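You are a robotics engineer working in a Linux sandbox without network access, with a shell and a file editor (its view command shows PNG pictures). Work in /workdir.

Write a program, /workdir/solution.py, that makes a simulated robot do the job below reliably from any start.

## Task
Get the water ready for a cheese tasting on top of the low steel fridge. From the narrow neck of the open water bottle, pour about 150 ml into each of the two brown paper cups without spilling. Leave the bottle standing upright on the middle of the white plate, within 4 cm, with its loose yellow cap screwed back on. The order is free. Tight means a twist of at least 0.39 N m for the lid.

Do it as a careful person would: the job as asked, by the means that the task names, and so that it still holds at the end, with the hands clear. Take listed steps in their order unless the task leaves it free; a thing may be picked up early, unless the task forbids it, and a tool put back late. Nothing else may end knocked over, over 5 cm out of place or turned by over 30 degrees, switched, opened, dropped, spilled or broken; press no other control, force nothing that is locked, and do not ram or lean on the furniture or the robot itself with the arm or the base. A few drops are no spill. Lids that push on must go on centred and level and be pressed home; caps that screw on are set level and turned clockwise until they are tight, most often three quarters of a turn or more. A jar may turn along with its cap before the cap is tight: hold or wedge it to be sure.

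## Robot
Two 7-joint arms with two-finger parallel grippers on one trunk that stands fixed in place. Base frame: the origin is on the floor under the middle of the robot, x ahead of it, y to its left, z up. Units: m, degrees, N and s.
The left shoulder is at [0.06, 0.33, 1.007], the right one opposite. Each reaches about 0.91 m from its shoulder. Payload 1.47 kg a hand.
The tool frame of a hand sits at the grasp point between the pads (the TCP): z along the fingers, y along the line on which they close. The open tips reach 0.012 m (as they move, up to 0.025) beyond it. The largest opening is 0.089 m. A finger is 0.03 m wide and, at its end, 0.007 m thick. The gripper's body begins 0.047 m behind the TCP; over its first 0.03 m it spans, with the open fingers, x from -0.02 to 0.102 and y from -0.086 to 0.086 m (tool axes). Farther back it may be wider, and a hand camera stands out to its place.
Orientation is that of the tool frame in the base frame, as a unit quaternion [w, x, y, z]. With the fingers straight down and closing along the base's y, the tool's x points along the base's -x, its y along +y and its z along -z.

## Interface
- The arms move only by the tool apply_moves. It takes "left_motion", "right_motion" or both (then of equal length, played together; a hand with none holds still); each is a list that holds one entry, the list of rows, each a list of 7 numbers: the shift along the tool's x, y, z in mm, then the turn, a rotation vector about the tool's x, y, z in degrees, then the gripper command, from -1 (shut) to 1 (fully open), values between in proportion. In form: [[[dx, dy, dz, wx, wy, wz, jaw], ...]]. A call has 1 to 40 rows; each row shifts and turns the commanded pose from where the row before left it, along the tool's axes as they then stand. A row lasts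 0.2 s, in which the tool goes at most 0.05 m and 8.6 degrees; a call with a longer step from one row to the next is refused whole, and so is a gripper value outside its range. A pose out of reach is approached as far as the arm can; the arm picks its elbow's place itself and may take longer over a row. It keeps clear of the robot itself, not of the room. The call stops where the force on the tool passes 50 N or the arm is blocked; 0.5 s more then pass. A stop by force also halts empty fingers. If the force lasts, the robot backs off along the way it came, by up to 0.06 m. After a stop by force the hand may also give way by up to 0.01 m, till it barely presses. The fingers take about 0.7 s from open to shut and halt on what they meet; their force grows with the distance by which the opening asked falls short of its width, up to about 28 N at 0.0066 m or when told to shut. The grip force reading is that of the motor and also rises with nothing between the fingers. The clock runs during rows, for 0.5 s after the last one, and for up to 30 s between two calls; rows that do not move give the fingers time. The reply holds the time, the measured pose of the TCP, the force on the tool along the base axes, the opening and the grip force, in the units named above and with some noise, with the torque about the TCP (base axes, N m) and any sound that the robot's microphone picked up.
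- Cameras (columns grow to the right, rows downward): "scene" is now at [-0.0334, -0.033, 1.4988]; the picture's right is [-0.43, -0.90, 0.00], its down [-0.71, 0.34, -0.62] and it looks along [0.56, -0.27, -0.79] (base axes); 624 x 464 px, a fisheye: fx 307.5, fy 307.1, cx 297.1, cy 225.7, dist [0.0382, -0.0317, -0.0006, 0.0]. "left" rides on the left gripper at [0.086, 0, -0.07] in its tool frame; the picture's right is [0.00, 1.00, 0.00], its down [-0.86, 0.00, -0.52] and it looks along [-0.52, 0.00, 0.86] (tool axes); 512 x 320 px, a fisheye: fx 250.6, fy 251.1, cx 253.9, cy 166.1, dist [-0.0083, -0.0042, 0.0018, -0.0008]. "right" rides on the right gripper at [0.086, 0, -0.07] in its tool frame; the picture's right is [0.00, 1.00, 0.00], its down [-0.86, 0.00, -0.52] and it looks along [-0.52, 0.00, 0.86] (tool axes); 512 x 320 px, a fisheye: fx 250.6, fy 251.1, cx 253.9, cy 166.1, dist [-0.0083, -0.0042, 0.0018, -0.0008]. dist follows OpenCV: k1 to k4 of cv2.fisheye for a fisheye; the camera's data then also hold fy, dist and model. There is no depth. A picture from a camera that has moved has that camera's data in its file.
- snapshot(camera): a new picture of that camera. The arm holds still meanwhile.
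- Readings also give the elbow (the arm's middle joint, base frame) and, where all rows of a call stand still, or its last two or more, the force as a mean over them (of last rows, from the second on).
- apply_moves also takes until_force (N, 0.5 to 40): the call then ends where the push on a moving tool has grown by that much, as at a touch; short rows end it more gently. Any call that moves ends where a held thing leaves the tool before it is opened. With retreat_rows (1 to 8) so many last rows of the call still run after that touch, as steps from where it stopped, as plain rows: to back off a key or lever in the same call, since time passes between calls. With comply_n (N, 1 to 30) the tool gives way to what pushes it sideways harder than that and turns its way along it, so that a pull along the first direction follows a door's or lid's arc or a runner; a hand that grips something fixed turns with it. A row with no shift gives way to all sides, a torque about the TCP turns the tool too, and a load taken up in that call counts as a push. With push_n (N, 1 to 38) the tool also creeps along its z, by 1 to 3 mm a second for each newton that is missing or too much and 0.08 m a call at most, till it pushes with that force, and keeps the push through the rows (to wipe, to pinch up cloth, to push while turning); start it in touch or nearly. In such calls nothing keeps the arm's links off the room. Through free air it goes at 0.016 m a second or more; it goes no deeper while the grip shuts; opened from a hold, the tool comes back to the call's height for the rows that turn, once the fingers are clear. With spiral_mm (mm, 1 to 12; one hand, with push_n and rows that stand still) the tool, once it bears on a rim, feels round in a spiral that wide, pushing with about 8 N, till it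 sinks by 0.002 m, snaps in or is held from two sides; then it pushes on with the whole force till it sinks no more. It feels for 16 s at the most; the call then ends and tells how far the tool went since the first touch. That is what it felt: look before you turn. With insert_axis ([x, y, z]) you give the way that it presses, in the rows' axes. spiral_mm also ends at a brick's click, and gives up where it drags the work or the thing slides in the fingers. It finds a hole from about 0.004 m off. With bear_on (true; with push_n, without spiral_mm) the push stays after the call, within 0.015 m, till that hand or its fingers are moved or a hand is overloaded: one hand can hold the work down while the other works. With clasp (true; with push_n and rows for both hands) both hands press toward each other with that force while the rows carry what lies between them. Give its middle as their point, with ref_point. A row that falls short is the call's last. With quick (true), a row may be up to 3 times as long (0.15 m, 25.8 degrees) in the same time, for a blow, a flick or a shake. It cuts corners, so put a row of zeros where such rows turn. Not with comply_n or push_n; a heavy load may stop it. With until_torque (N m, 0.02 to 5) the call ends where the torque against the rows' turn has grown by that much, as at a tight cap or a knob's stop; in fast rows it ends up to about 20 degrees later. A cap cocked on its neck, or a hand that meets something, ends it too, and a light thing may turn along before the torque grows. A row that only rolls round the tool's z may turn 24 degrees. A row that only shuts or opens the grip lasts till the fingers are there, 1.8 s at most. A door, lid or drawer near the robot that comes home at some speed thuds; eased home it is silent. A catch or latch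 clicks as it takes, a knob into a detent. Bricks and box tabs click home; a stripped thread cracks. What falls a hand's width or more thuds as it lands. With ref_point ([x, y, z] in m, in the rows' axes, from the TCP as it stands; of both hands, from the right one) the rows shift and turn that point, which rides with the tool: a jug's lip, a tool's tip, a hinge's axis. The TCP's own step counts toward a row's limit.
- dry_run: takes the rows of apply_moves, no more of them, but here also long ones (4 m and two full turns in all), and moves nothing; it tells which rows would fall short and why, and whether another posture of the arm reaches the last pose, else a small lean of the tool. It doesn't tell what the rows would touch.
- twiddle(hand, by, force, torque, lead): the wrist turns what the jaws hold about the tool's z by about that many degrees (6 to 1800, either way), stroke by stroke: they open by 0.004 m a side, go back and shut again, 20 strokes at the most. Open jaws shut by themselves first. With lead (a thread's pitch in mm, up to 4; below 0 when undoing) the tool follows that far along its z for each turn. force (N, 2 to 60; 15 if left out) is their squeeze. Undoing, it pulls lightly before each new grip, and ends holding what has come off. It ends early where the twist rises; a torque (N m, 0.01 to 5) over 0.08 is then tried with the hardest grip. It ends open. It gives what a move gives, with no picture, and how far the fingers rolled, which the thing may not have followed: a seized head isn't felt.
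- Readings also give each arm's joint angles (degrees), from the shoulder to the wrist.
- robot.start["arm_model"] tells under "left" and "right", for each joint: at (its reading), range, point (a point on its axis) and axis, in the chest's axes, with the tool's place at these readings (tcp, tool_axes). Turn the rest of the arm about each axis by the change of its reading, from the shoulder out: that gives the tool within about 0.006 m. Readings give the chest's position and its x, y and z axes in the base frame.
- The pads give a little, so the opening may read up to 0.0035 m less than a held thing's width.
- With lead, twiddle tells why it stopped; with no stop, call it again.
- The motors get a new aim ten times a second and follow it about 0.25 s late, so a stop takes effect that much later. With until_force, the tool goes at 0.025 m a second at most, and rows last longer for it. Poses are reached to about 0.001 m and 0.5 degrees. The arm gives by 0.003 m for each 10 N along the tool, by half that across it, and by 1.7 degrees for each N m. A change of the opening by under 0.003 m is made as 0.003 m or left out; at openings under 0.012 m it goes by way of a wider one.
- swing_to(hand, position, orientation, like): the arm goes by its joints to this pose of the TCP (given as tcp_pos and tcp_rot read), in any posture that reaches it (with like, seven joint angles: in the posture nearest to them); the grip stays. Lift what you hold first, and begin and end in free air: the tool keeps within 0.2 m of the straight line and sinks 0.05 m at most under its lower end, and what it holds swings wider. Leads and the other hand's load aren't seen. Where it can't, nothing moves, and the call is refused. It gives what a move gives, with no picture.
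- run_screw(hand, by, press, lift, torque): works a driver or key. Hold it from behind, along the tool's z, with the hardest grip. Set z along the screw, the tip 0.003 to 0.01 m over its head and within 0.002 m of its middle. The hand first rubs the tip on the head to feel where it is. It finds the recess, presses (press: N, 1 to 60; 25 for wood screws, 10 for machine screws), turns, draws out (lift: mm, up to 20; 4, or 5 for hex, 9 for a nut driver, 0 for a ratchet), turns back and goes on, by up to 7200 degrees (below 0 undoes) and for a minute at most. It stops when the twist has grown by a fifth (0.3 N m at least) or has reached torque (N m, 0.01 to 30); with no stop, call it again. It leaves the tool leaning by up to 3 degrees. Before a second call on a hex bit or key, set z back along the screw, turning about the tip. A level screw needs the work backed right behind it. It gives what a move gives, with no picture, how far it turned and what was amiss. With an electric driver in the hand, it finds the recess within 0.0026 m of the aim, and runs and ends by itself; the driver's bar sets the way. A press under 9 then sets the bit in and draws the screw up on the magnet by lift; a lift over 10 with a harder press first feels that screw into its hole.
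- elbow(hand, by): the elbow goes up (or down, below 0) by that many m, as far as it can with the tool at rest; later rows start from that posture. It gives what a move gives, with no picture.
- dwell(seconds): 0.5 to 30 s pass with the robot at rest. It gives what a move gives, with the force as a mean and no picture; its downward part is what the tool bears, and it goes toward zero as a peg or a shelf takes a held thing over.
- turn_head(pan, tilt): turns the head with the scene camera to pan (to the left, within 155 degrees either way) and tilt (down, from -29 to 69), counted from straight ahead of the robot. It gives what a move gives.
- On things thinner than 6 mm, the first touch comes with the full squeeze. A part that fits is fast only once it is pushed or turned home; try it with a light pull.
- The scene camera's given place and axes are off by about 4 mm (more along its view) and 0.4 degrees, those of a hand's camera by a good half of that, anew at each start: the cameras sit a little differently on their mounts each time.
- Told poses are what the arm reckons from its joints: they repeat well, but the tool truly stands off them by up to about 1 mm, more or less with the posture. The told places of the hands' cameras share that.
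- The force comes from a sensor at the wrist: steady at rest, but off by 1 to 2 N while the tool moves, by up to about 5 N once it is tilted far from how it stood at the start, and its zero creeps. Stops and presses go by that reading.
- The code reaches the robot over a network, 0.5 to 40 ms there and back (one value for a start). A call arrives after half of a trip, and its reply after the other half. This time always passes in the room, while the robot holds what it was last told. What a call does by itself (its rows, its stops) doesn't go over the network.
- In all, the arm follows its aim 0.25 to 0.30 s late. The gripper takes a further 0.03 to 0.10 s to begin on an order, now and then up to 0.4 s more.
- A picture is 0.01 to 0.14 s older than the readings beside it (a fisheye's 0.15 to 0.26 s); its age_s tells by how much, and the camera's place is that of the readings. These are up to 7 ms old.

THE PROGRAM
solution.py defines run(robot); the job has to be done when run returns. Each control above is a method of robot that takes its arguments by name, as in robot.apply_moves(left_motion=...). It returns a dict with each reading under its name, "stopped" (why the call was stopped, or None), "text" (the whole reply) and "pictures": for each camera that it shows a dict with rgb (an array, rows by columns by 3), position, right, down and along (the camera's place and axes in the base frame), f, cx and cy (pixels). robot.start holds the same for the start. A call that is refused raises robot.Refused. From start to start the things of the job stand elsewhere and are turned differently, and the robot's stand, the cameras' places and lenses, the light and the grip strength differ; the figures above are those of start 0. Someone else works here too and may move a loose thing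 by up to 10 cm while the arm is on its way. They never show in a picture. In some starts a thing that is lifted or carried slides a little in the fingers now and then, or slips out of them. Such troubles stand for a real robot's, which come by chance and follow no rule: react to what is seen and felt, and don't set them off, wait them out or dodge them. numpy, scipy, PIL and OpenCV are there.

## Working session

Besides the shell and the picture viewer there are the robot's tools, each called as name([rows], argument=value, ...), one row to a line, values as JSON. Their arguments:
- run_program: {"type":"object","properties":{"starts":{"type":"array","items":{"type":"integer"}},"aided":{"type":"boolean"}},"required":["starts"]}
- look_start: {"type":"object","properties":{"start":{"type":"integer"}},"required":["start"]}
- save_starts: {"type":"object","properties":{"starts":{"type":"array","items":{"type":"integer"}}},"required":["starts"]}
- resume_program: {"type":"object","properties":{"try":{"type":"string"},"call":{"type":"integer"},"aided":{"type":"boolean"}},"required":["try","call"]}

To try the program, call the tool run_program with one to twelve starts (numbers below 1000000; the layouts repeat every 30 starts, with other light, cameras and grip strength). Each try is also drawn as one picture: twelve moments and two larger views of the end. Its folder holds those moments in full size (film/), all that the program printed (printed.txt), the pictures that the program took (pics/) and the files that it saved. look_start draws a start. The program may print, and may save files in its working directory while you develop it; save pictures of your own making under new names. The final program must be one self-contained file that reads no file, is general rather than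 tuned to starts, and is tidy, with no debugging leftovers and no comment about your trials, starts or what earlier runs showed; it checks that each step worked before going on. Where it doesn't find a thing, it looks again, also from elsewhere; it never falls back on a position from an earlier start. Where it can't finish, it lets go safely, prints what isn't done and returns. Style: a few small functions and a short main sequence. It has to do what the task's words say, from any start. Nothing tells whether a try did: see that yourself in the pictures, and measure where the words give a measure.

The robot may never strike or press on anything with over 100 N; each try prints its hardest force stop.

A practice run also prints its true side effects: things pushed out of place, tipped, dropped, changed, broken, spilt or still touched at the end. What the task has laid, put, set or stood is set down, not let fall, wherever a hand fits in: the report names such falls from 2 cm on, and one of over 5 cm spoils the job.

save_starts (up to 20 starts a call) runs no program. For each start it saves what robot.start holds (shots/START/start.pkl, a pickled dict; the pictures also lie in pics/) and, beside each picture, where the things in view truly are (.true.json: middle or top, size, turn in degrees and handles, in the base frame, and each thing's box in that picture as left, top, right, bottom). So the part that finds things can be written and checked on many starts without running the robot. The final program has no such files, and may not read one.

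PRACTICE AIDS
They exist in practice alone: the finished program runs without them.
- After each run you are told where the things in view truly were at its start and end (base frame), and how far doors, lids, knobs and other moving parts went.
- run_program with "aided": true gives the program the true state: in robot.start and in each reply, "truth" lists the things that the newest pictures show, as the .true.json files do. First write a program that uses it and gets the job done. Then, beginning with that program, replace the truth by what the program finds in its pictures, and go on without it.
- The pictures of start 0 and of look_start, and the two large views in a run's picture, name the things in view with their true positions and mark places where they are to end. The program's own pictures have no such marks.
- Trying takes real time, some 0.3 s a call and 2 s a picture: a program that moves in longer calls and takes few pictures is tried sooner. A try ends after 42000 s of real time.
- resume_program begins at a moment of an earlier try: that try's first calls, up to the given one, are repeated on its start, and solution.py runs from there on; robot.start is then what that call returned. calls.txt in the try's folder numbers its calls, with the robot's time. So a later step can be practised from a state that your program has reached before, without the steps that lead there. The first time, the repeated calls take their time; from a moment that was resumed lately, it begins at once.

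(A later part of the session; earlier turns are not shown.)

View /workdir/view/bottles.png

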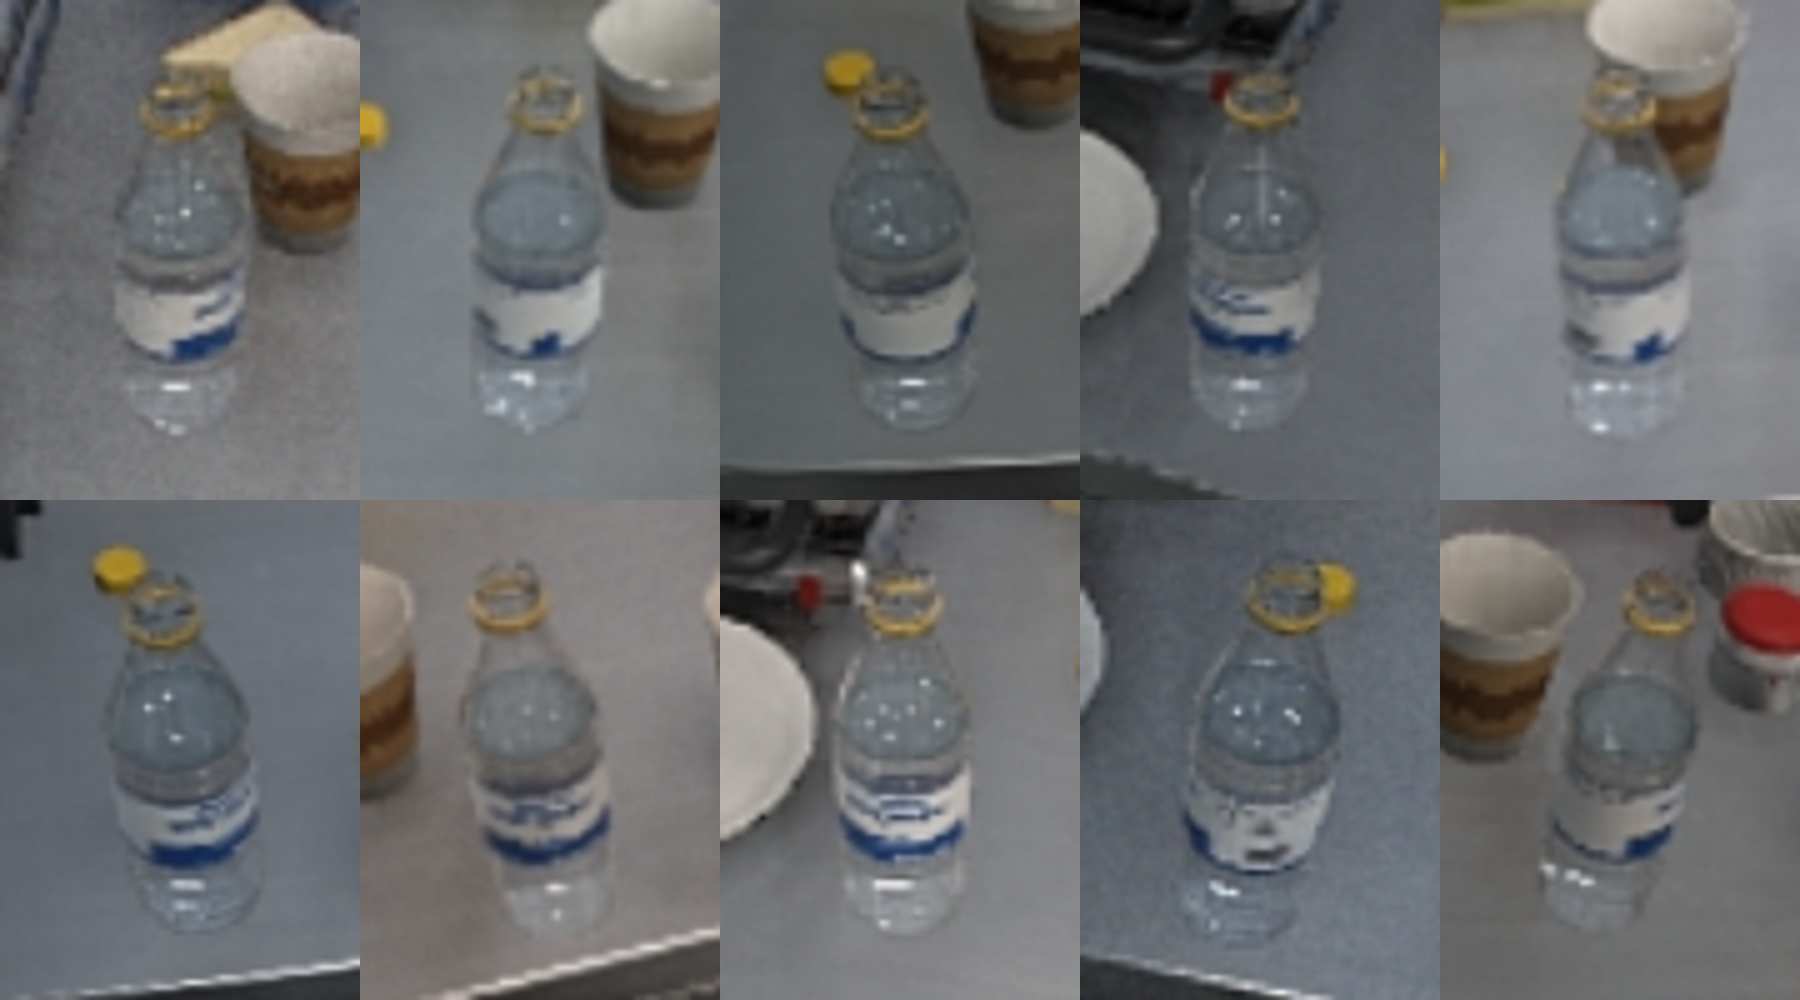

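View /workdir/view/hands.png

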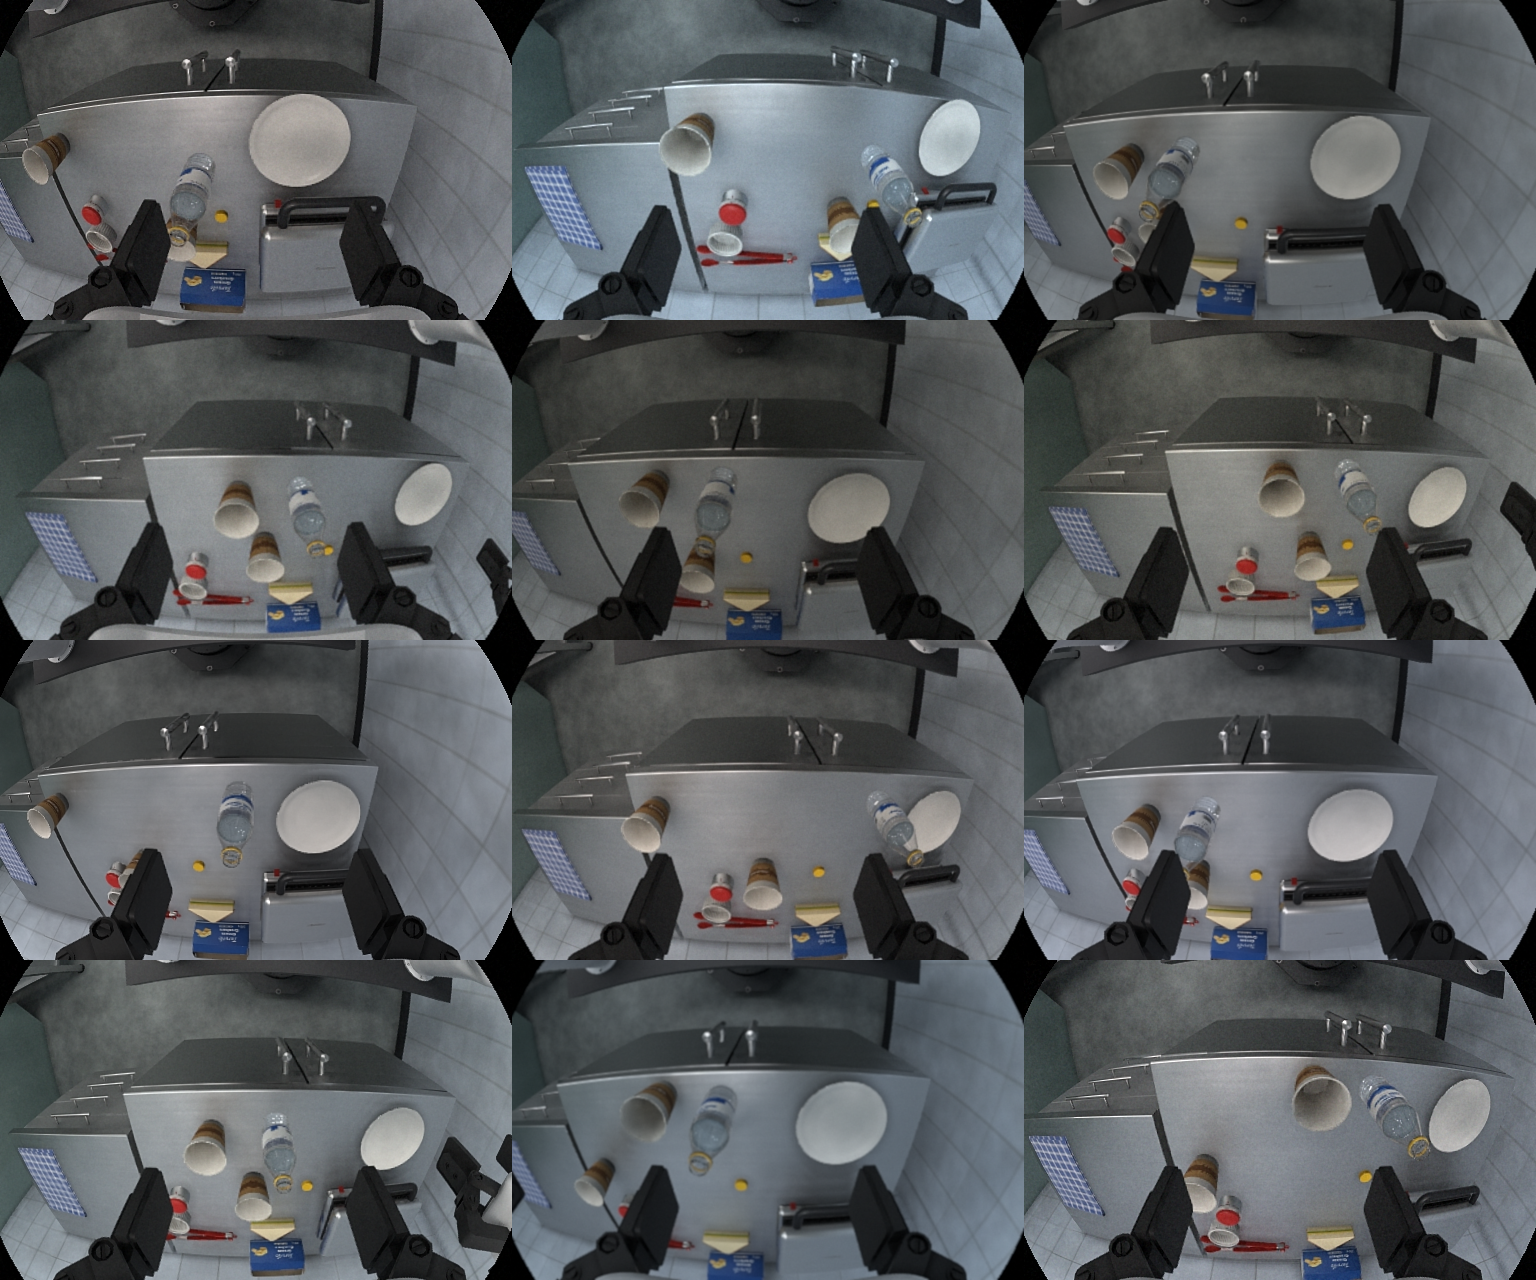

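```bash
mkdir -p /workdir/dev; cd /workdir; cat > dev/lib0.py <<'EOF'
import numpy as np, time, pickle
from scipy.spatial.transform import Rotation as Rot

def unit(v):
    v=np.asarray(v,float); return v/np.linalg.norm(v)
def rotv(v): return Rot.from_rotvec(v).as_matrix()
def quat2mat(q): return Rot.from_quat([q[1],q[2],q[3],q[0]]).as_matrix()
def mat2quat(R):
    x,y,z,w=Rot.from_matrix(R).as_quat(); return [float(w),float(x),float(y),float(z)]
def side_R(az,pitch=0.):
    az,pitch=np.radians([az,pitch])
    z=np.array([np.cos(az)*np.cos(pitch),np.sin(az)*np.cos(pitch),-np.sin(pitch)])
    y=np.array([np.sin(az),-np.cos(az),0.])
    return np.column_stack([np.cross(y,z),y,z])

class Arm:
    def __init__(s,start,side):
        m=start['arm_model'][side]
        C=np.array(start['chest axes']).T; c=np.array(start['chest position'])
        s.at=np.radians(m['at']); s.lim=np.radians(m['range'])
        s.pt=np.array(m['point'])@C.T+c; s.ax=np.array(m['axis'])@C.T
        s.ax/=np.linalg.norm(s.ax,axis=1)[:,None]
        s.tcp=C@np.array(m['tcp'])+c; s.R=Rot.from_matrix(C@np.array(m['tool_axes']).T).as_matrix()
    def fk(s,q):
        R=np.eye(3); t=np.zeros(3); P=[];A=[]
        for i in range(7):
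            P.append(R@s.pt[i]+t); A.append(R@s.ax[i])
            r=rotv(s.ax[i]*(q[i]-s.at[i]))
            t=t+R@(s.pt[i]-r@s.pt[i]); R=R@r
        return R@s.tcp+t,R@s.R,np.array(P),np.array(A)
    def ik(s,p,R,q,n=60,margin=0.08):
        q=q.copy()
        for _ in range(n):
            pp,RR,P,A=s.fk(q)
            e=np.r_[p-pp,0.25*Rot.from_matrix(R@RR.T).as_rotvec()]
            if np.linalg.norm(e)<3e-4: return q,True
            J=np.vstack([np.cross(A,pp-P).T,0.25*A.T])
            dq=J.T@np.linalg.solve(J@J.T+1e-4*np.eye(6),e)
            dq*=min(1,0.3/np.abs(dq).max())
            q=np.clip(q+dq,s.lim[:,0]+margin,s.lim[:,1]-margin)
        return q,False

class Bot:
    def __init__(s,robot):
        s.r=robot; s.last=robot.start
        s.jaw={'left':1.,'right':1.}
        s.cmd={h:s.pose(h) for h in ('left','right')}
    def pose(s,h): return np.array(s.last[h+'_tcp_pos']),quat2mat(s.last[h+'_tcp_rot'])
    def q(s,h): return np.array(s.last[h+'_joint angles'])
    def call(s,name,**kw):
        s.last=getattr(s.r,name)(**kw); return s.last
    def rows(s,h,poses,jaw=None,step=0.03,turn=6.,ease=True):
        p,R=s.pose(h); out=[]
        j=s.jaw[h] if jaw is None else jaw
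        for (p1,R1) in poses:
            w=Rot.from_matrix(R1@R.T).as_rotvec()
            n=int(np.ceil(max(np.linalg.norm(p1-p)/step,np.degrees(np.linalg.norm(w))/turn,1e-6)))
            p0,R0=p,R
            for k in range(1,n+1):
                pk=p0+(p1-p0)*k/n; Rk=rotv(w*k/n)@R0
                out.append([*(1000*R.T@(pk-p)),*np.degrees(Rot.from_matrix(R.T@Rk).as_rotvec()),j]); p,R=pk,Rk
        s.jaw[h]=j
        return [[float(x) for x in r] for r in out]
    def move(s,h,poses,jaw=None,step=0.03,turn=6.,**kw):
        rows=s.rows(h,poses,jaw,step,turn)
        for i in range(0,len(rows),40):
            r=s.call('apply_moves',**{h+'_motion':[rows[i:i+40]]},**kw)
            if r['stopped']: print('STOPPED',r['stopped']); break
        p,R=s.pose(h); e=np.linalg.norm(p-poses[-1][0]); a=np.degrees(Rot.from_matrix(R@poses[-1][1].T).magnitude())
        if e>0.003 or a>1.5: print('short by',round(e,4),round(a,1))
        return r
    def grip(s,h,j,n=1):
        s.jaw[h]=j
        return s.call('apply_moves',**{h+'_motion':[[[0,0,0,0,0,0,j]]*n]})
    def snap(s,c):
        return s.call('snapshot',camera=c)['pictures'][c]
    def swing(s,h,p,R,like=None):
        kw={} if like is None else {'like':[float(x) for x in like]}
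        return s.call('swing_to',hand=h,position=[float(x) for x in p],orientation=mat2quat(R),**kw)
EOF
cat > dev/t1.py <<'EOF'
import sys; sys.path.insert(0,'dev')
from lib0 import *
d=pickle.load(open('shots/1/start.pkl','rb'))
np.set_printoptions(precision=3,suppress=True,linewidth=160)
for side in ['left','right']:
    a=Arm(d,side); p,R,P,A=a.fk(np.zeros(7)); print(side,p,'\n',R,'\n',P,'\n',A)
a=Arm(d,'right')
rng=np.random.default_rng(0)
for p,az in [((0.52,0.086,0.99),40),((0.43,0.0,0.99),40),((0.43,0.0,0.99),80),((0.43,0.0,0.99),0),((0.83,0.02,0.99),25)]:
    sols=[]
    for k in range(30):
        q,ok=a.ik(np.array(p),side_R(az,10),rng.uniform(a.lim[:,0],a.lim[:,1]))
        if ok: sols.append((a.fk(q)[2][3][2],np.degrees(q).round()))
    print(p,az,len(sols))
    for z,q in sorted(sols,key=lambda x:-x[0])[:6]: print('   ',round(z,2),q)
EOF
python3 dev/t1.py
```

```text
left [-0.041  0.33   1.889] 
 [[-1. -0.  0.]
 [ 0. -1.  0.]
 [ 0.  0.  1.]] 
 [[ 0.06   0.33   1.007]
 [ 0.06   0.33   1.007]
 [ 0.06   0.33   1.3  ]
 [ 0.113  0.33   1.3  ]
 [ 0.035  0.33   1.643]
 [ 0.035  0.33   1.643]
 [-0.041  0.33   1.74 ]] 
 [[ 0.  0. -1.]
 [ 0.  1.  0.]
 [-0.  0. -1.]
 [ 0.  1. -0.]
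 [-0.  0. -1.]
 [ 0.  1.  0.]
 [-0. -0. -1.]]
right [-0.041 -0.33   1.889] 
 [[-1. -0. -0.]
 [ 0. -1. -0.]
 [-0. -0.  1.]] 
 [[ 0.06  -0.33   1.007]
 [ 0.06  -0.33   1.007]
 [ 0.06  -0.33   1.3  ]
 [ 0.112 -0.33   1.3  ]
 [ 0.035 -0.33   1.643]
 [ 0.035 -0.33   1.643]
 [-0.041 -0.33   1.74 ]] 
 [[ 0.  0.  1.]
 [ 0.  1.  0.]
 [-0.  0.  1.]
 [ 0.  1.  0.]
 [ 0. -0.  1.]
 [ 0.  1.  0.]
 [-0. -0.  1.]]
(0.52, 0.086, 0.99) 40 7
    1.27 [ 152.  -23. -108.  128. -169.   37.  150.]
    1.25 [-128.  -25.  170.  135.    3.  -59.    3.]
    1.25 [-128.  -25.  170.  135.    3.  -59.    3.]
    1.19 [ -38.   52.   85.  129. -164.   44.  118.]
    1.15 [ -39.   61.   87.  130. -164.   46.  109.]
    1.01 [103.  91. -96. 131. -16. -70.  99.]
(0.43, 0.0, 0.99) 40 11
    1.28 [ 48.  11.  -4. 160.   4. -71.   0.]
    1.26 [106.  26. -68. 160.  -4. -71.  25.]
    1.25 [-72. -29. 109. 159.  -5. -71.  29.]
    1.24 [ 109.  -42.  -71.  154. -166.   43.  131.]
    1.17 [-28.  55.  85. 157.  16. -80. -57.]
    1.15 [ 116.  -63.  -80.  155. -164.   49.  108.]
(0.43, 0.0, 0.99) 80 22
    1.28 [ 123.   24. -107.  147.  116.   83. -134.]
    1.27 [ 120.   30. -104.  148.  119.   88. -132.]
    1.25 [ -5.  24.  18. 136. -75. -67.  18.]
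    1.25 [ 34.  26. -23. 135. -69. -81.  24.]
    1.24 [-32.  32.  45. 137. -80. -54.  14.]
    1.2 [-46.  44.  61. 138. -85. -41.  11.]
(0.43, 0.0, 0.99) 0 13
    1.3 [-126.    4. -170.  144. -104.   65.  141.]
    1.3 [ -97.    4.  161.  144. -104.   67.  140.]
    1.28 [-19. -22.  78. 143. -96.  46. 144.]
    1.23 [-145.  -32. -140.  130.   69.  -90.  -29.]
    1.19 [-51. -47. 119. 133.  96. -39. -19.]
    1.08 [-42. -76.  93. 121. 170. -17. -88.]
(0.83, 0.02, 0.99) 25 12
    1.12 [ 24.  58.   1.  72.  -1. -30.   0.]
    1.12 [ 19.  59.  11.  71.   3. -30. -12.]
    1.11 [  53.   63.  -49.   61.  157.   16. -116.]
    1.1 [  6.  65.  45.  69.  18. -32. -54.]
    1.09 [ 42.  65. -44.  68. -20. -33.  56.]
    1.09 [  4.  68.  53.  68.  20. -33. -64.]
```

```bash
cd /workdir; cat > dev/mk.sh <<'EOF'
#!/bin/bash
# usage: mk.sh file1 file2 ... -> solution.py
cat "$@" > /workdir/solution.py
python3 -m py_compile /workdir/solution.py
EOF
chmod +x dev/mk.sh
cat > dev/e1.py <<'EOF'

def down_R(az):
    return side_R(az,90.)
def truth(r,name):
    return [t for t in r['truth'] if t['name']==name] if isinstance(r['truth'],list) else [t for t in r['truth']['things'] if t['name']==name]
def run(robot):
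    np.set_printoptions(precision=4,suppress=True,linewidth=160)
    B=Bot(robot); print(robot.start['truth'])
    AR=Arm(robot.start,'right'); AL=Arm(robot.start,'left')
    b=np.array(truth(robot.start,'water bottle')[0]['centre']); 
    g=np.array([b[0],b[1],0.99]); R=side_R(30,10)
    # left hand: watch from the left
    pl=np.array([0.40,0.33,1.0]); Rl=side_R(-80,-10)
    pl=np.array([0.36,0.27,1.10]); Rl=side_R(-70,0)
    q,ok=AL.ik(pl,Rl,np.radians([20,0,0,130,0,-60,0])); print(ok,np.degrees(q))
    r=B.swing('left',pl,Rl,np.degrees(q)); print(r['text'])
    p=g-0.12*R[:,2]+[0,0,0.12]
    q,ok=AR.ik(p,R,np.radians([40,0,0,130,0,-60,0])); print(ok,np.degrees(q))
    r=B.swing('right',p,R,np.degrees(q)); print(B.q('right'))
    r=B.call('turn_head',pan=0,tilt=45); print(list(r.keys()), list(r['pictures'].keys()))
    B.snap('right');B.snap('left')
    r=B.move('right',[(g-0.12*R[:,2],R)]); print(r['text'], list(r['pictures'].keys()))
    B.snap('right');B.snap('left');B.snap('scene')
    r=B.move('right',[(g-0.06*R[:,2],R)])
    B.snap('right');B.snap('left')
    r=B.move('right',[(g,R)],step=0.01); print(B.q('right'),r['right_contact_force'])
    B.snap('right');B.snap('left');B.snap('scene')
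    for i in range(3):
        r=B.call('dwell',seconds=1); print(r['clock'],r['right_contact_force'],r['right_moment'])
    for w in [0.07,0.066,0.062,0.058]:
        r=B.grip('right',w/0.0445-1); print(w,r['clock'],r['right_grip_width'],r['right_finger_force'],r['right_contact_force'])
    r=B.move('right',[(g+[0,0,0.03],R)],step=0.01); print(r['text'])
    B.snap('right');B.snap('left')
    for i in range(12):
        r=B.call('dwell',seconds=[0.5,0.5,1,1,2,2,5,5,10,10,30,30][i]); print(r['clock'],r['right_contact_force'],r['right_moment'],r['left_contact_force'])
    print(r['truth'])
    r=B.move('right',[(g+[0,0,0.0],R)],step=0.005); print(r['right_contact_force'])
    r=B.grip('right',1)
    for i in range(3):
        r=B.call('dwell',seconds=1); print(r['clock'],r['right_contact_force'],r['right_moment'])
    r=B.move('right',[(g-0.1*R[:,2],R)])
EOF
dev/mk.sh dev/lib0.py dev/e1.py
```

```text
(no output)
```

run_program(starts=[1], aided=true)

```text
start 1: the program crashed; ended at 10 s after 5 calls; force stops 0; side effects: none; picture: runs/003_start1/film.png
truly, at the start (base frame, m): water bottle middle [0.522, 0.086, 0.976], turned -18.0 degrees; paper cup middle [0.663, 0.03, 0.926], turned -153.0 degrees; paper cup middle [0.459, -0.28, 0.926], turned -147.0 degrees; tasting plate middle [0.463, 0.288, 0.88], turned 163.0 degrees; sandwich press switch middle [0.601, 0.25, 0.898], turned to -7.0 degrees (shut -7.0, open 7.0); dial middle [0.642, -0.22, 0.918], turned to 0.0 degrees (shut 0.0, open 355.0)
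truly, at the end (base frame, m): water bottle middle [0.522, 0.086, 0.976], turned -18.0 degrees; paper cup middle [0.663, 0.03, 0.926], turned -153.0 degrees; paper cup middle [0.459, -0.28, 0.926], turned -147.0 degrees; tasting plate middle [0.463, 0.288, 0.88], turned 163.0 degrees; sandwich press switch middle [0.601, 0.25, 0.898], turned to -7.0 degrees (shut -7.0, open 7.0); lid middle [0.66, 0.12, 0.876], turned -90.0 degrees; sandwich press lid middle [0.715, 0.36, 0.963], turned to -0.0 degrees (shut 0.0, open 100.0); dial middle [0.642, -0.22, 0.918], turned to 0.0 degrees (shut 0.0, open 355.0); kitchen timer middle [0.642, -0.22, 0.887], turned -90.0 degrees; sandwich press middle [0.738, 0.36, 0.904], turned -90.0 degrees; sandwich middle [0.789, 0.06, 0.892], turned -90.0 degrees
truly, parts that move: sandwich press switch turns from -7 (shut) to 7 (open) degrees: -7 at the start, -7 to -7 on the way, -7 at the end; dial turns from 0 (shut) to 355 (open) degrees: 0 at the start, 0 to 0 on the way, 0 at the end; sandwich press lid turns from 0 (shut) to 100 (open) degrees: -0 at the start, -0 to -0 on the way, -0 at the end
t': 0, 'foot_top_z': [0.87, 0.89]}, {'name': 'sandwich press switch', 'centre': [0.601, 0.25, 0.898], 'handles': [[0.599, 0.25, 0.891]], 'moves': 'turns', 'axis': [0.0, -1.0, 0.0], 'pivot': [0.603, 0.25, 0.898], 'now': -7.0, 'shut_open': [-7.0, 7.0]}, {'name': 'dial', 'centre': [0.642, -0.22, 0.918], 'moves': 'turns', 'axis': [0.0, 0.0, -1.0], 'pivot': [0.642, -0.22, 0.909], 'now': 0.0, 'shut_open': [0.0, 355.0]}]
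False [ -25.7768    4.899   -11.3413  146.3117 -104.6189  -90.4163   27.5854]
clock: 5.2
left_tcp_pos: [0.3599, 0.27, 1.1]
left_tcp_rot: [0.405, 0.58, -0.405, 0.58]
left_contact_force: [-0.4, -0.2, 0.6]
left_moment: [0.08, 0.06, 0.07]
left_grip_width: 0.0887
left_finger_force: 0.0
left_joint angles: [67.3, -70.1, -82.1, 137.4, -151.6, -46.2, 76.9]
left_elbow: [0.0021, 0.602, 1.1141]
right_tcp_pos: [0.3626, -0.1484, 1.2536]
right_tcp_rot: [0.0, 0.001, 1.0, 0.0]
right_contact_force: [0.0, 0.1, -0.1]
right_moment: [-0.02, 0.0, -0.01]
right_grip_width: 0.0887
right_finger_force: 0.1
right_joint angles: [64.2, -14.7, -24.8, 81.6, -6.5, 111.7, -142.3]
right_elbow: [0.0678, -0.365, 1.303]
chest position: [-0.0, -0.0, 1.0071]
chest axes: [[1.0, 0.0, 0.0], [0.0, 1.0, 0.0], [0.0, 0.0, 1.0]]
head pan, tilt: [7.1, 32.2]
True [ 46.2948 -11.3049  18.0955 147.3975  50.1133 -44.707  -29.6249]
[ 44.4 -11.5  19.8 147.6  50.  -44.5 -29.2]
['stopped', 'text', 'clock', 'left_tcp_pos', 'left_tcp_rot', 'left_contact_force', 'left_moment', 'left_grip_width', 'left_finger_force', 'left_joint angles', 'left_elbow', 'right_tcp_pos', 'right_tcp_rot', 'right_contact_force', 'right_moment', 'right_grip_width', 'right_finger_force', 'right_joint angles', 'right_elbow', 'chest position', 'chest axes', 'head pan, tilt', 'truth', 'pictures'] []
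Traceback (most recent call last):
  File "solution.py", line 101, in run
    r=B.move('right',[(g-0.12*R[:,2],R)]); print(r['text'], list(r['pictures'].keys()))
  File "solution.py", line 65, in move
    rows=s.rows(h,poses,jaw,step,turn)
  File "solution.py", line 53, in rows
    p,R=s.pose(h); out=[]
        ~~~~~~^^^
  File "solution.py", line 48, in pose
    def pose(s,h): return np.array(s.last[h+'_tcp_pos']),quat2mat(s.last[h+'_tcp_rot'])
                                   ~~~~~~^^^^^^^^^^^^^^
KeyError: 'right_tcp_pos'
```

```bash
cd /workdir; python3 - <<'EOF'
s=open('dev/lib0.py').read()
s=s.replace("s.last=getattr(s.r,name)(**kw); return s.last","r=getattr(s.r,name)(**kw); s.last={**s.last,**r}; return s.last")
open('dev/lib0.py','w').write(s)
s=open('dev/e1.py').read()
s=s.replace("; print(robot.start['truth'])","").replace("np.degrees(q)); print(r['text'])","np.degrees(q))").replace("; print(list(r.keys()), list(r['pictures'].keys()))","").replace("print(r['text'], list(r['pictures'].keys()))","print(list(r['pictures'].keys()))").replace("step=0.01); print(r['text'])","step=0.01)")
open('dev/e1.py','w').write(s)
EOF
dev/mk.sh dev/lib0.py dev/e1.py; ls -R runs/003_start1
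```

```text
runs/003_start1:
calls.txt
film
film.png
pics
printed.txt
solution.py

runs/003_start1/film:
00_0s.png
01_0s.png
02_5s.png
03_5s.png
04_5s.png
05_5s.png
06_10s.png
07_10s.png
08_10s.png
09_10s.png
10_10s.png
11_10s.png

runs/003_start1/pics:
000_left.json
000_left.png
000_right.json
000_right.png
000_scene.json
000_scene.png
005_right.json
005_right.png
006_left.json
006_left.png
```

run_program(starts=[1], aided=true)

```text
start 1: the program ran to its end; ended at 137 s after 44 calls; force stops 0; side effects: none; picture: runs/004_start1/film.png
truly, at the start (base frame, m): water bottle middle [0.522, 0.086, 0.976], turned -18.0 degrees; paper cup middle [0.663, 0.03, 0.926], turned -153.0 degrees; paper cup middle [0.459, -0.28, 0.926], turned -147.0 degrees; tasting plate middle [0.463, 0.288, 0.88], turned 163.0 degrees; sandwich press switch middle [0.601, 0.25, 0.898], turned to -7.0 degrees (shut -7.0, open 7.0); dial middle [0.642, -0.22, 0.918], turned to 0.0 degrees (shut 0.0, open 355.0)
truly, at the end (base frame, m): water bottle middle [0.525, 0.088, 0.976], turned -17.0 degrees; paper cup middle [0.663, 0.03, 0.926], turned -153.0 degrees; paper cup middle [0.459, -0.28, 0.926], turned -147.0 degrees; tasting plate middle [0.463, 0.288, 0.88], turned 163.0 degrees; lid middle [0.66, 0.12, 0.876], turned -90.0 degrees; sandwich press switch middle [0.601, 0.25, 0.898], turned to -7.0 degrees (shut -7.0, open 7.0); dial middle [0.642, -0.22, 0.918], turned to 0.0 degrees (shut 0.0, open 355.0); kitchen timer middle [0.642, -0.22, 0.887], turned -90.0 degrees; sandwich middle [0.789, 0.06, 0.892], turned -90.0 degrees; sandwich press lid middle [0.715, 0.36, 0.963], turned to -0.0 degrees (shut 0.0, open 100.0); sandwich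 press middle [0.738, 0.36, 0.904], turned -90.0 degrees; ramekin middle [0.752, -0.25, 0.893], turned -90.0 degrees
truly, parts that move: sandwich press switch turns from -7 (shut) to 7 (open) degrees: -7 at the start, -7 to -7 on the way, -7 at the end; dial turns from 0 (shut) to 355 (open) degrees: 0 at the start, 0 to 0 on the way, 0 at the end; sandwich press lid turns from 0 (shut) to 100 (open) degrees: -0 at the start, -0 to -0 on the way, -0 at the end
-0.6, -4.4] [0.09, -0.02, 0.1] [-0.4, 0.1, 0.5]
46.1 [0.5, -0.5, -4.3] [0.07, 0.0, 0.1] [-0.5, -0.1, 0.6]
56.6 [0.2, -0.5, -4.2] [0.07, 0.01, 0.09] [-0.3, 0.0, 0.6]
67.1 [0.5, -0.4, -4.5] [0.09, -0.02, 0.09] [-0.2, -0.2, 0.5]
97.6 [0.6, -0.4, -4.3] [0.07, 0.02, 0.11] [-0.4, 0.0, 0.6]
128.2 [0.5, -0.6, -4.3] [0.08, 0.01, 0.13] [-0.5, -0.1, 0.6]
[{'name': 'water bottle', 'centre': [0.523, 0.089, 1.007], 'size': [0.064, 0.064, 0.213], 'yaw': -17.0, 'tilt': 0, 'foot_top_z': [0.9, 1.114]}, {'name': 'paper cup', 'centre': [0.663, 0.03, 0.926], 'size': [0.09, 0.088, 0.112], 'yaw': -153.0, 'tilt': 0, 'foot_top_z': [0.87, 0.982]}, {'name': 'paper cup', 'centre': [0.459, -0.28, 0.926], 'size': [0.09, 0.088, 0.112], 'yaw': -147.0, 'tilt': 0, 'foot_top_z': [0.87, 0.982]}, {'name': 'tasting plate', 'centre': [0.463, 0.288, 0.88], 'size': [0.2, 0.197, 0.02], 'yaw': 163.0, 'tilt': 0, 'foot_top_z': [0.87, 0.89]}, {'name': 'lid', 'centre': [0.66, 0.12, 0.876], 'size': [0.032, 0.032, 0.013], 'yaw': -90.0, 'tilt': 0, 'foot_top_z': [0.87, 0.883]}, {'name': 'sandwich press switch', 'centre': [0.601, 0.25, 0.898], 'handles': [[0.599, 0.25, 0.891]], 'moves': 'turns', 'axis': [0.0, -1.0, 0.0], 'pivot': [0.603, 0.25, 0.898], 'now': -7.0, 'shut_open': [-7.0, 7.0]}, {'name': 'sandwich', 'centre': [0.789, 0.06, 0.892], 'size': [0.139, 0.073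, 0.045], 'yaw': -90.0, 'tilt': 0, 'foot_top_z': [0.87, 0.915]}, {'name': 'sandwich press lid', 'centre': [0.715, 0.36, 0.963], 'handles': [[0.555, 0.36, 0.955]], 'moves': 'turns', 'axis': [0.0, 1.0, 0.0], 'pivot': [0.856, 0.36, 0.941], 'now': -0.0, 'shut_open': [0.0, 100.0]}, {'name': 'dial', 'centre': [0.642, -0.22, 0.918], 'moves': 'turns', 'axis': [0.0, 0.0, -1.0], 'pivot': [0.642, -0.22, 0.909], 'now': 0.0, 'shut_open': [0.0, 355.0]}, {'name': 'kitchen timer', 'centre': [0.642, -0.22, 0.887], 'size': [0.062, 0.062, 0.034], 'yaw': -90.0, 'tilt': 0, 'foot_top_z': [0.87, 0.904]}, {'name': 'sandwich press', 'centre': [0.738, 0.36, 0.904], 'size': [0.3, 0.263, 0.067], 'yaw': -90.0, 'tilt': 0, 'foot_top_z': [0.87, 0.937]}, {'name': 'box of cream crackers', 'centre': [0.912, 0.08, 0.932], 'size': [0.19, 0.062, 0.125], 'yaw': -90.0, 'tilt': 0, 'foot_top_z': [0.87, 0.995]}, {'name': 'ramekin', 'centre': [0.752, -0.25, 0.893], 'size': [0.09, 0.088, 0.046], 'yaw': -90.0, 'tilt': 0, 'foot_top_z': [0.87, 0.916]}]
[0.3, -0.7, -4.4]
132.6 [0.3, -0.8, 0.0] [0.07, 0.04, 0.15]
134.1 [0.5, -0.7, 0.0] [0.06, 0.04, 0.14]
135.6 [0.5, -0.7, -0.2] [0.07, 0.03, 0.15]
```

```bash
cd /workdir; cut -c1-200 runs/004_start1/printed.txt; ls runs/004_start1/pics/*.png; cat > dev/sheet.py <<'EOF'
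import sys
from PIL import Image, ImageDraw
# sheet.py out cols scale files...
out,cols,sc=sys.argv[1],int(sys.argv[2]),float(sys.argv[3]); fs=sys.argv[4:]
ims=[Image.open(f).convert('RGB') for f in fs]
ims=[i.resize((int(i.width*sc),int(i.height*sc)),Image.BICUBIC) for i in ims]
w=max(i.width for i in ims); h=max(i.height for i in ims)
S=Image.new('RGB',(w*cols,h*((len(ims)+cols-1)//cols)))
for k,(i,f) in enumerate(zip(ims,fs)):
    ImageDraw.Draw(i).text((3,3),f.split('/')[-1],fill=(255,255,0)); S.paste(i,(w*(k%cols),h*(k//cols)))
S.save(out)
EOF
python3 dev/sheet.py view/a.png 3 1.1 $(ls runs/004_start1/pics/*_{left,right}.png | grep -v 000_ | sort)
```

```text
False [ -25.7768    4.899   -11.3413  146.3117 -104.6189  -90.4163   27.5854]
True [ 46.2948 -11.3049  18.0955 147.3975  50.1133 -44.707  -29.6249]
[ 45.8 -11.4  18.8 147.2  50.9 -44.5 -29.9]
[]
[ 41.5  27.2  12.2 130.7  26.6 -61.6 -15.4] [0.5, -1.0, -0.6]
16.0 [0.2, -0.8, -0.4] [0.08, -0.01, 0.12]
17.5 [0.3, -0.7, -0.3] [0.08, 0.0, 0.12]
19.0 [0.5, -0.9, -0.4] [0.09, -0.01, 0.15]
0.07 20.0 0.07 0.1 [0.4, -0.9, -0.4]
0.066 20.7 0.0661 0.2 [0.4, -0.8, -0.4]
0.062 22.1 0.0619 0.6 [1.0, -1.8, -0.1]
0.058 23.6 0.0592 6.5 [0.4, -1.7, -0.4]
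26.0 [0.4, -0.5, -4.4] [0.09, -0.01, 0.09] [-0.3, -0.1, 0.6]
27.0 [0.2, -0.6, -4.5] [0.09, -0.03, 0.1] [-0.3, 0.0, 0.4]
28.5 [0.2, -0.7, -4.4] [0.09, -0.01, 0.1] [-0.4, 0.1, 0.6]
30.1 [0.2, -0.8, -4.5] [0.1, -0.02, 0.12] [-0.2, 0.0, 0.6]
32.6 [0.4, -0.6, -4.3] [0.08, 0.01, 0.11] [-0.3, 0.0, 0.6]
35.1 [0.4, -0.5, -4.3] [0.08, 0.0, 0.1] [-0.4, -0.1, 0.5]
40.6 [0.4, -0.6, -4.4] [0.09, -0.02, 0.1] [-0.4, 0.1, 0.5]
46.1 [0.5, -0.5, -4.3] [0.07, 0.0, 0.1] [-0.5, -0.1, 0.6]
56.6 [0.2, -0.5, -4.2] [0.07, 0.01, 0.09] [-0.3, 0.0, 0.6]
67.1 [0.5, -0.4, -4.5] [0.09, -0.02, 0.09] [-0.2, -0.2, 0.5]
97.6 [0.6, -0.4, -4.3] [0.07, 0.02, 0.11] [-0.4, 0.0, 0.6]
128.2 [0.5, -0.6, -4.3] [0.08, 0.01, 0.13] [-0.5, -0.1, 0.6]
[{'name': 'water bottle', 'centre': [0.523, 0.089, 1.007], 'size': [0.064, 0.064, 0.213], 'yaw': -17.0, 'tilt': 0, 'foot_top_z': [0.9, 1.114]}, {'name': 'paper cup', 'centre': [0.663, 0.03, 0.926], 's
[0.3, -0.7, -4.4]
132.6 [0.3, -0.8, 0.0] [0.07, 0.04, 0.15]
134.1 [0.5, -0.7, 0.0] [0.06, 0.04, 0.14]
135.6 [0.5, -0.7, -0.2] [0.07, 0.03, 0.15]
runs/004_start1/pics/000_left.png
runs/004_start1/pics/000_right.png
runs/004_start1/pics/000_scene.png
runs/004_start1/pics/005_right.png
runs/004_start1/pics/006_left.png
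runs/004_start1/pics/009_right.png
runs/004_start1/pics/010_left.png
runs/004_start1/pics/011_scene.png
runs/004_start1/pics/013_right.png
runs/004_start1/pics/014_left.png
runs/004_start1/pics/016_right.png
runs/004_start1/pics/017_left.png
runs/004_start1/pics/018_scene.png
runs/004_start1/pics/029_right.png
runs/004_start1/pics/030_left.png
```

View /workdir/view/a.png

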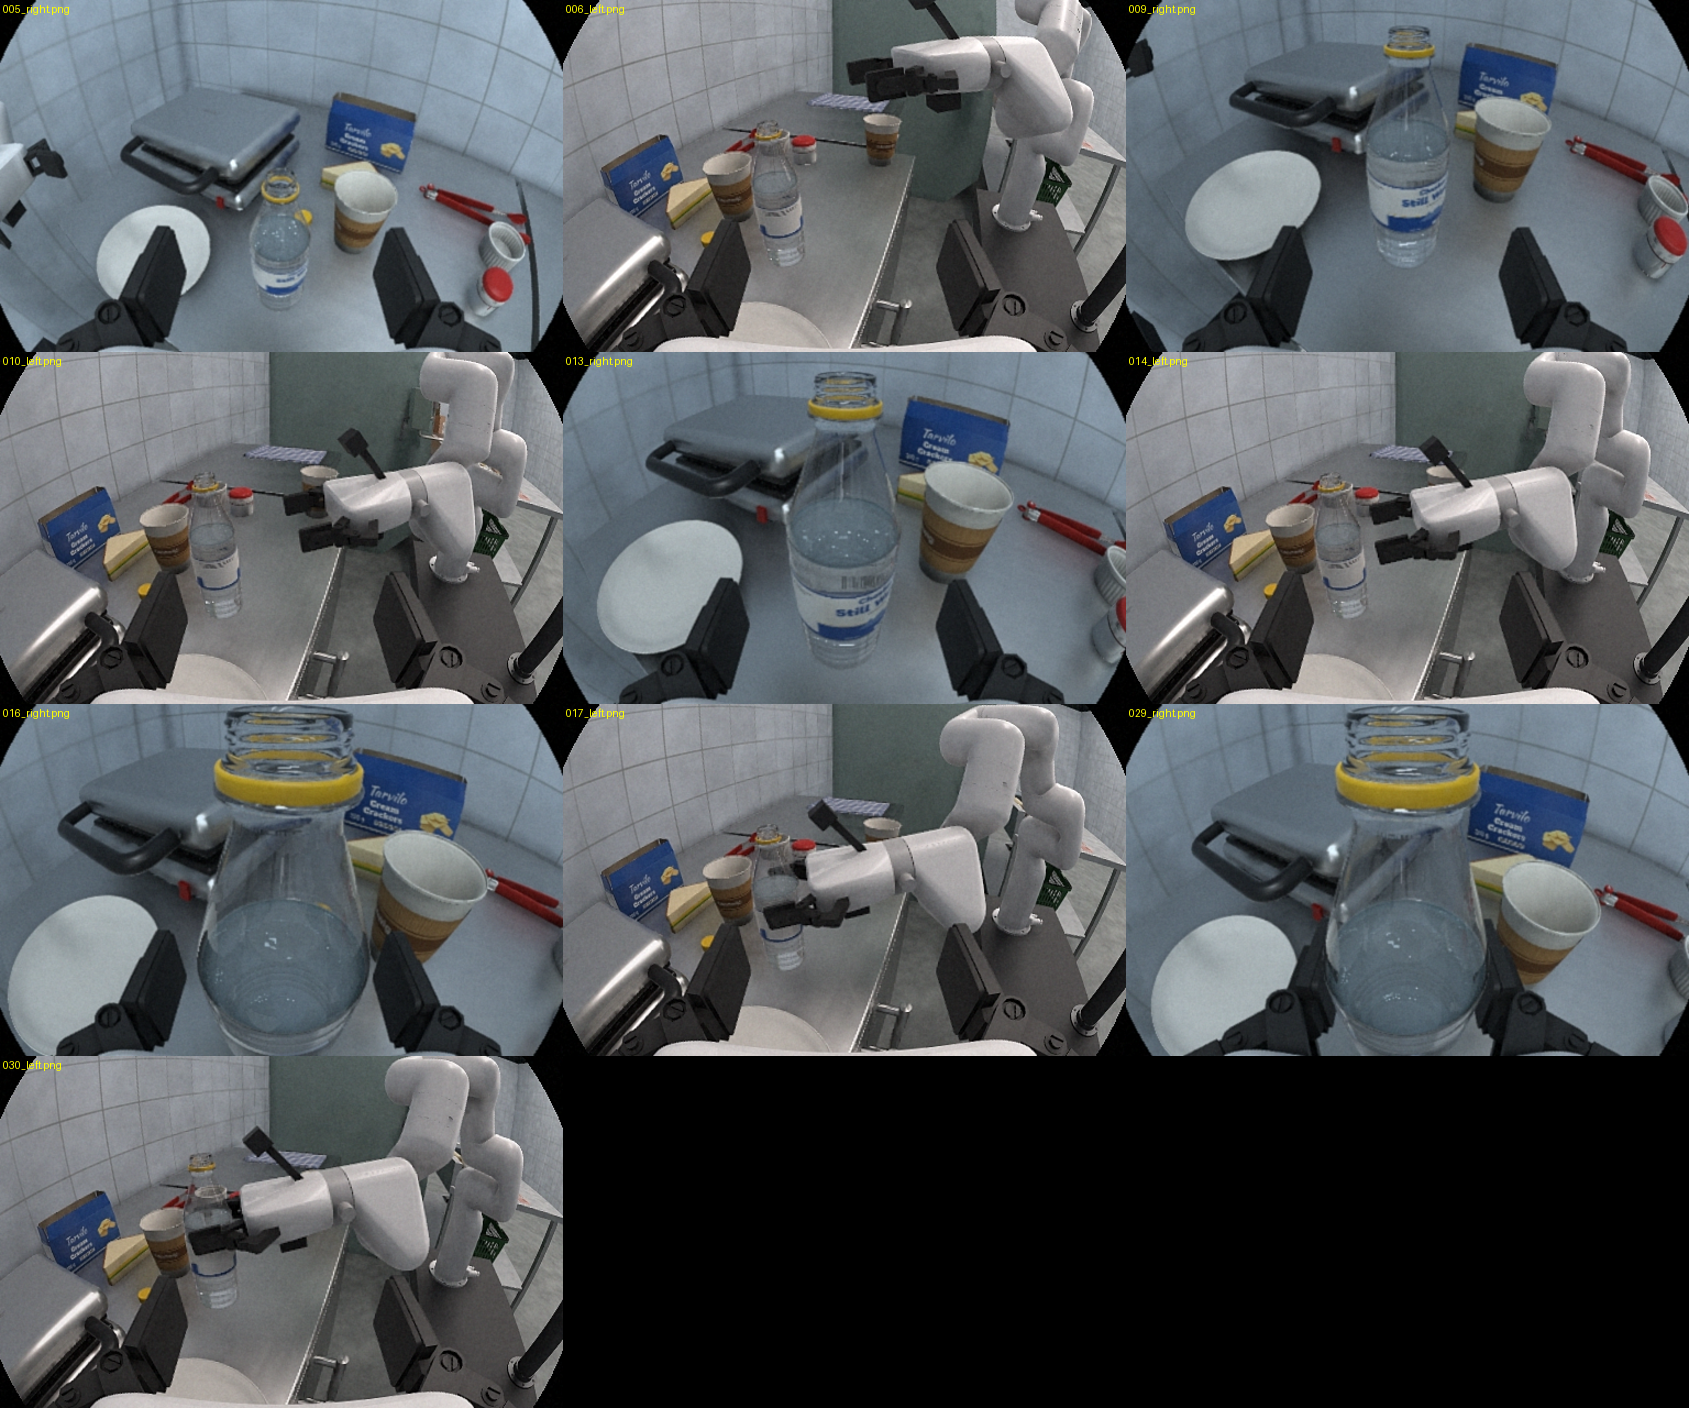

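```bash
cd /workdir; cat > dev/cam.py <<'EOF'
import numpy as np, json, cv2
from PIL import Image
def load(path):
    d=json.load(open(path.replace('.png','.json')))
    d={k:(np.array(v) if isinstance(v,list) else v) for k,v in d.items()}
    d['rgb']=np.array(Image.open(path).convert('RGB')); return d
def project(pic,P):
    d=np.asarray(P,float)-pic['position']
    x,y,z=d@pic['right'],d@pic['down'],d@pic['along']
    r=np.hypot(x,y)+1e-12; th=np.arctan2(r,z); k=pic['dist']; t2=th*th
    td=th*(1+t2*(k[0]+t2*(k[1]+t2*(k[2]+t2*k[3]))))
    return np.stack([pic['cx']+pic['f']*td*x/r,pic['cy']+pic['fy']*td*y/r],-1)
def rays(pic,uv):
    uv=np.asarray(uv,float)
    x=(uv[...,0]-pic['cx'])/pic['f']; y=(uv[...,1]-pic['cy'])/pic['fy']
    td=np.hypot(x,y)+1e-12; th=td.copy(); k=pic['dist']
    for _ in range(8):
        t2=th*th; th=td/(1+t2*(k[0]+t2*(k[1]+t2*(k[2]+t2*k[3]))))
    s=np.sin(th)/td
    return (x*s)[...,None]*pic['right']+(y*s)[...,None]*pic['down']+np.cos(th)[...,None]*pic['along']
def sample(pic,P):
    uv=project(pic,P).astype(np.float32)
    return cv2.remap(pic['rgb'],uv[...,0],uv[...,1],cv2.INTER_CUBIC)
def section(pic,c,zr=(0.86,1.1),hw=0.055,res=0.00025):
    """picture resampled on the upright plane through c that faces the camera"""
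    d=np.array(c)-pic['position'][:2]; d/=np.linalg.norm(d); t=np.array([d[1],-d[0]])
    s=np.arange(-hw,hw,res); z=np.arange(zr[1],zr[0],-res)
    S,Z=np.meshgrid(s,z); P=np.stack([c[0]+S*t[0],c[1]+S*t[1],Z],-1)
    im=sample(pic,P).copy()
    for zz in np.arange(0.87,zr[1],0.01):
        r=int((zr[1]-zz)/res); cv2.line(im,(0,r),(30,r),(255,0,0),1); cv2.line(im,(im.shape[1]-30,r),(im.shape[1],r),(255,0,0),1); cv2.putText(im,'%d'%round((zz-0.87)*1000),(0,r-2),0,0.4,(255,255,0))
    for ss in np.arange(-0.05,0.051,0.01):
        cc=int((ss+hw)/res); im[::8,min(cc,im.shape[1]-1)]=(255,0,0)
    return im
EOF
python3 - <<'EOF'
import sys; sys.path.insert(0,'dev')
from cam import *
ims=[section(load('runs/004_start1/pics/'+f),c) for f,c in [('009_right.png',(0.522,0.086)),('013_right.png',(0.522,0.086)),('016_right.png',(0.522,0.086)),('013_right.png',(0.663,0.03))]]
Image.fromarray(np.hstack(ims)).save('view/a.png')
for f in ['009','013','016']: print(load(f'runs/004_start1/pics/{f}_right.png')['position'])
EOF
```

```text
[ 3.7260e-01 -3.0000e-04  1.1067e+00]
[0.4235 0.0289 1.0977]
[0.4734 0.0579 1.0847]
```

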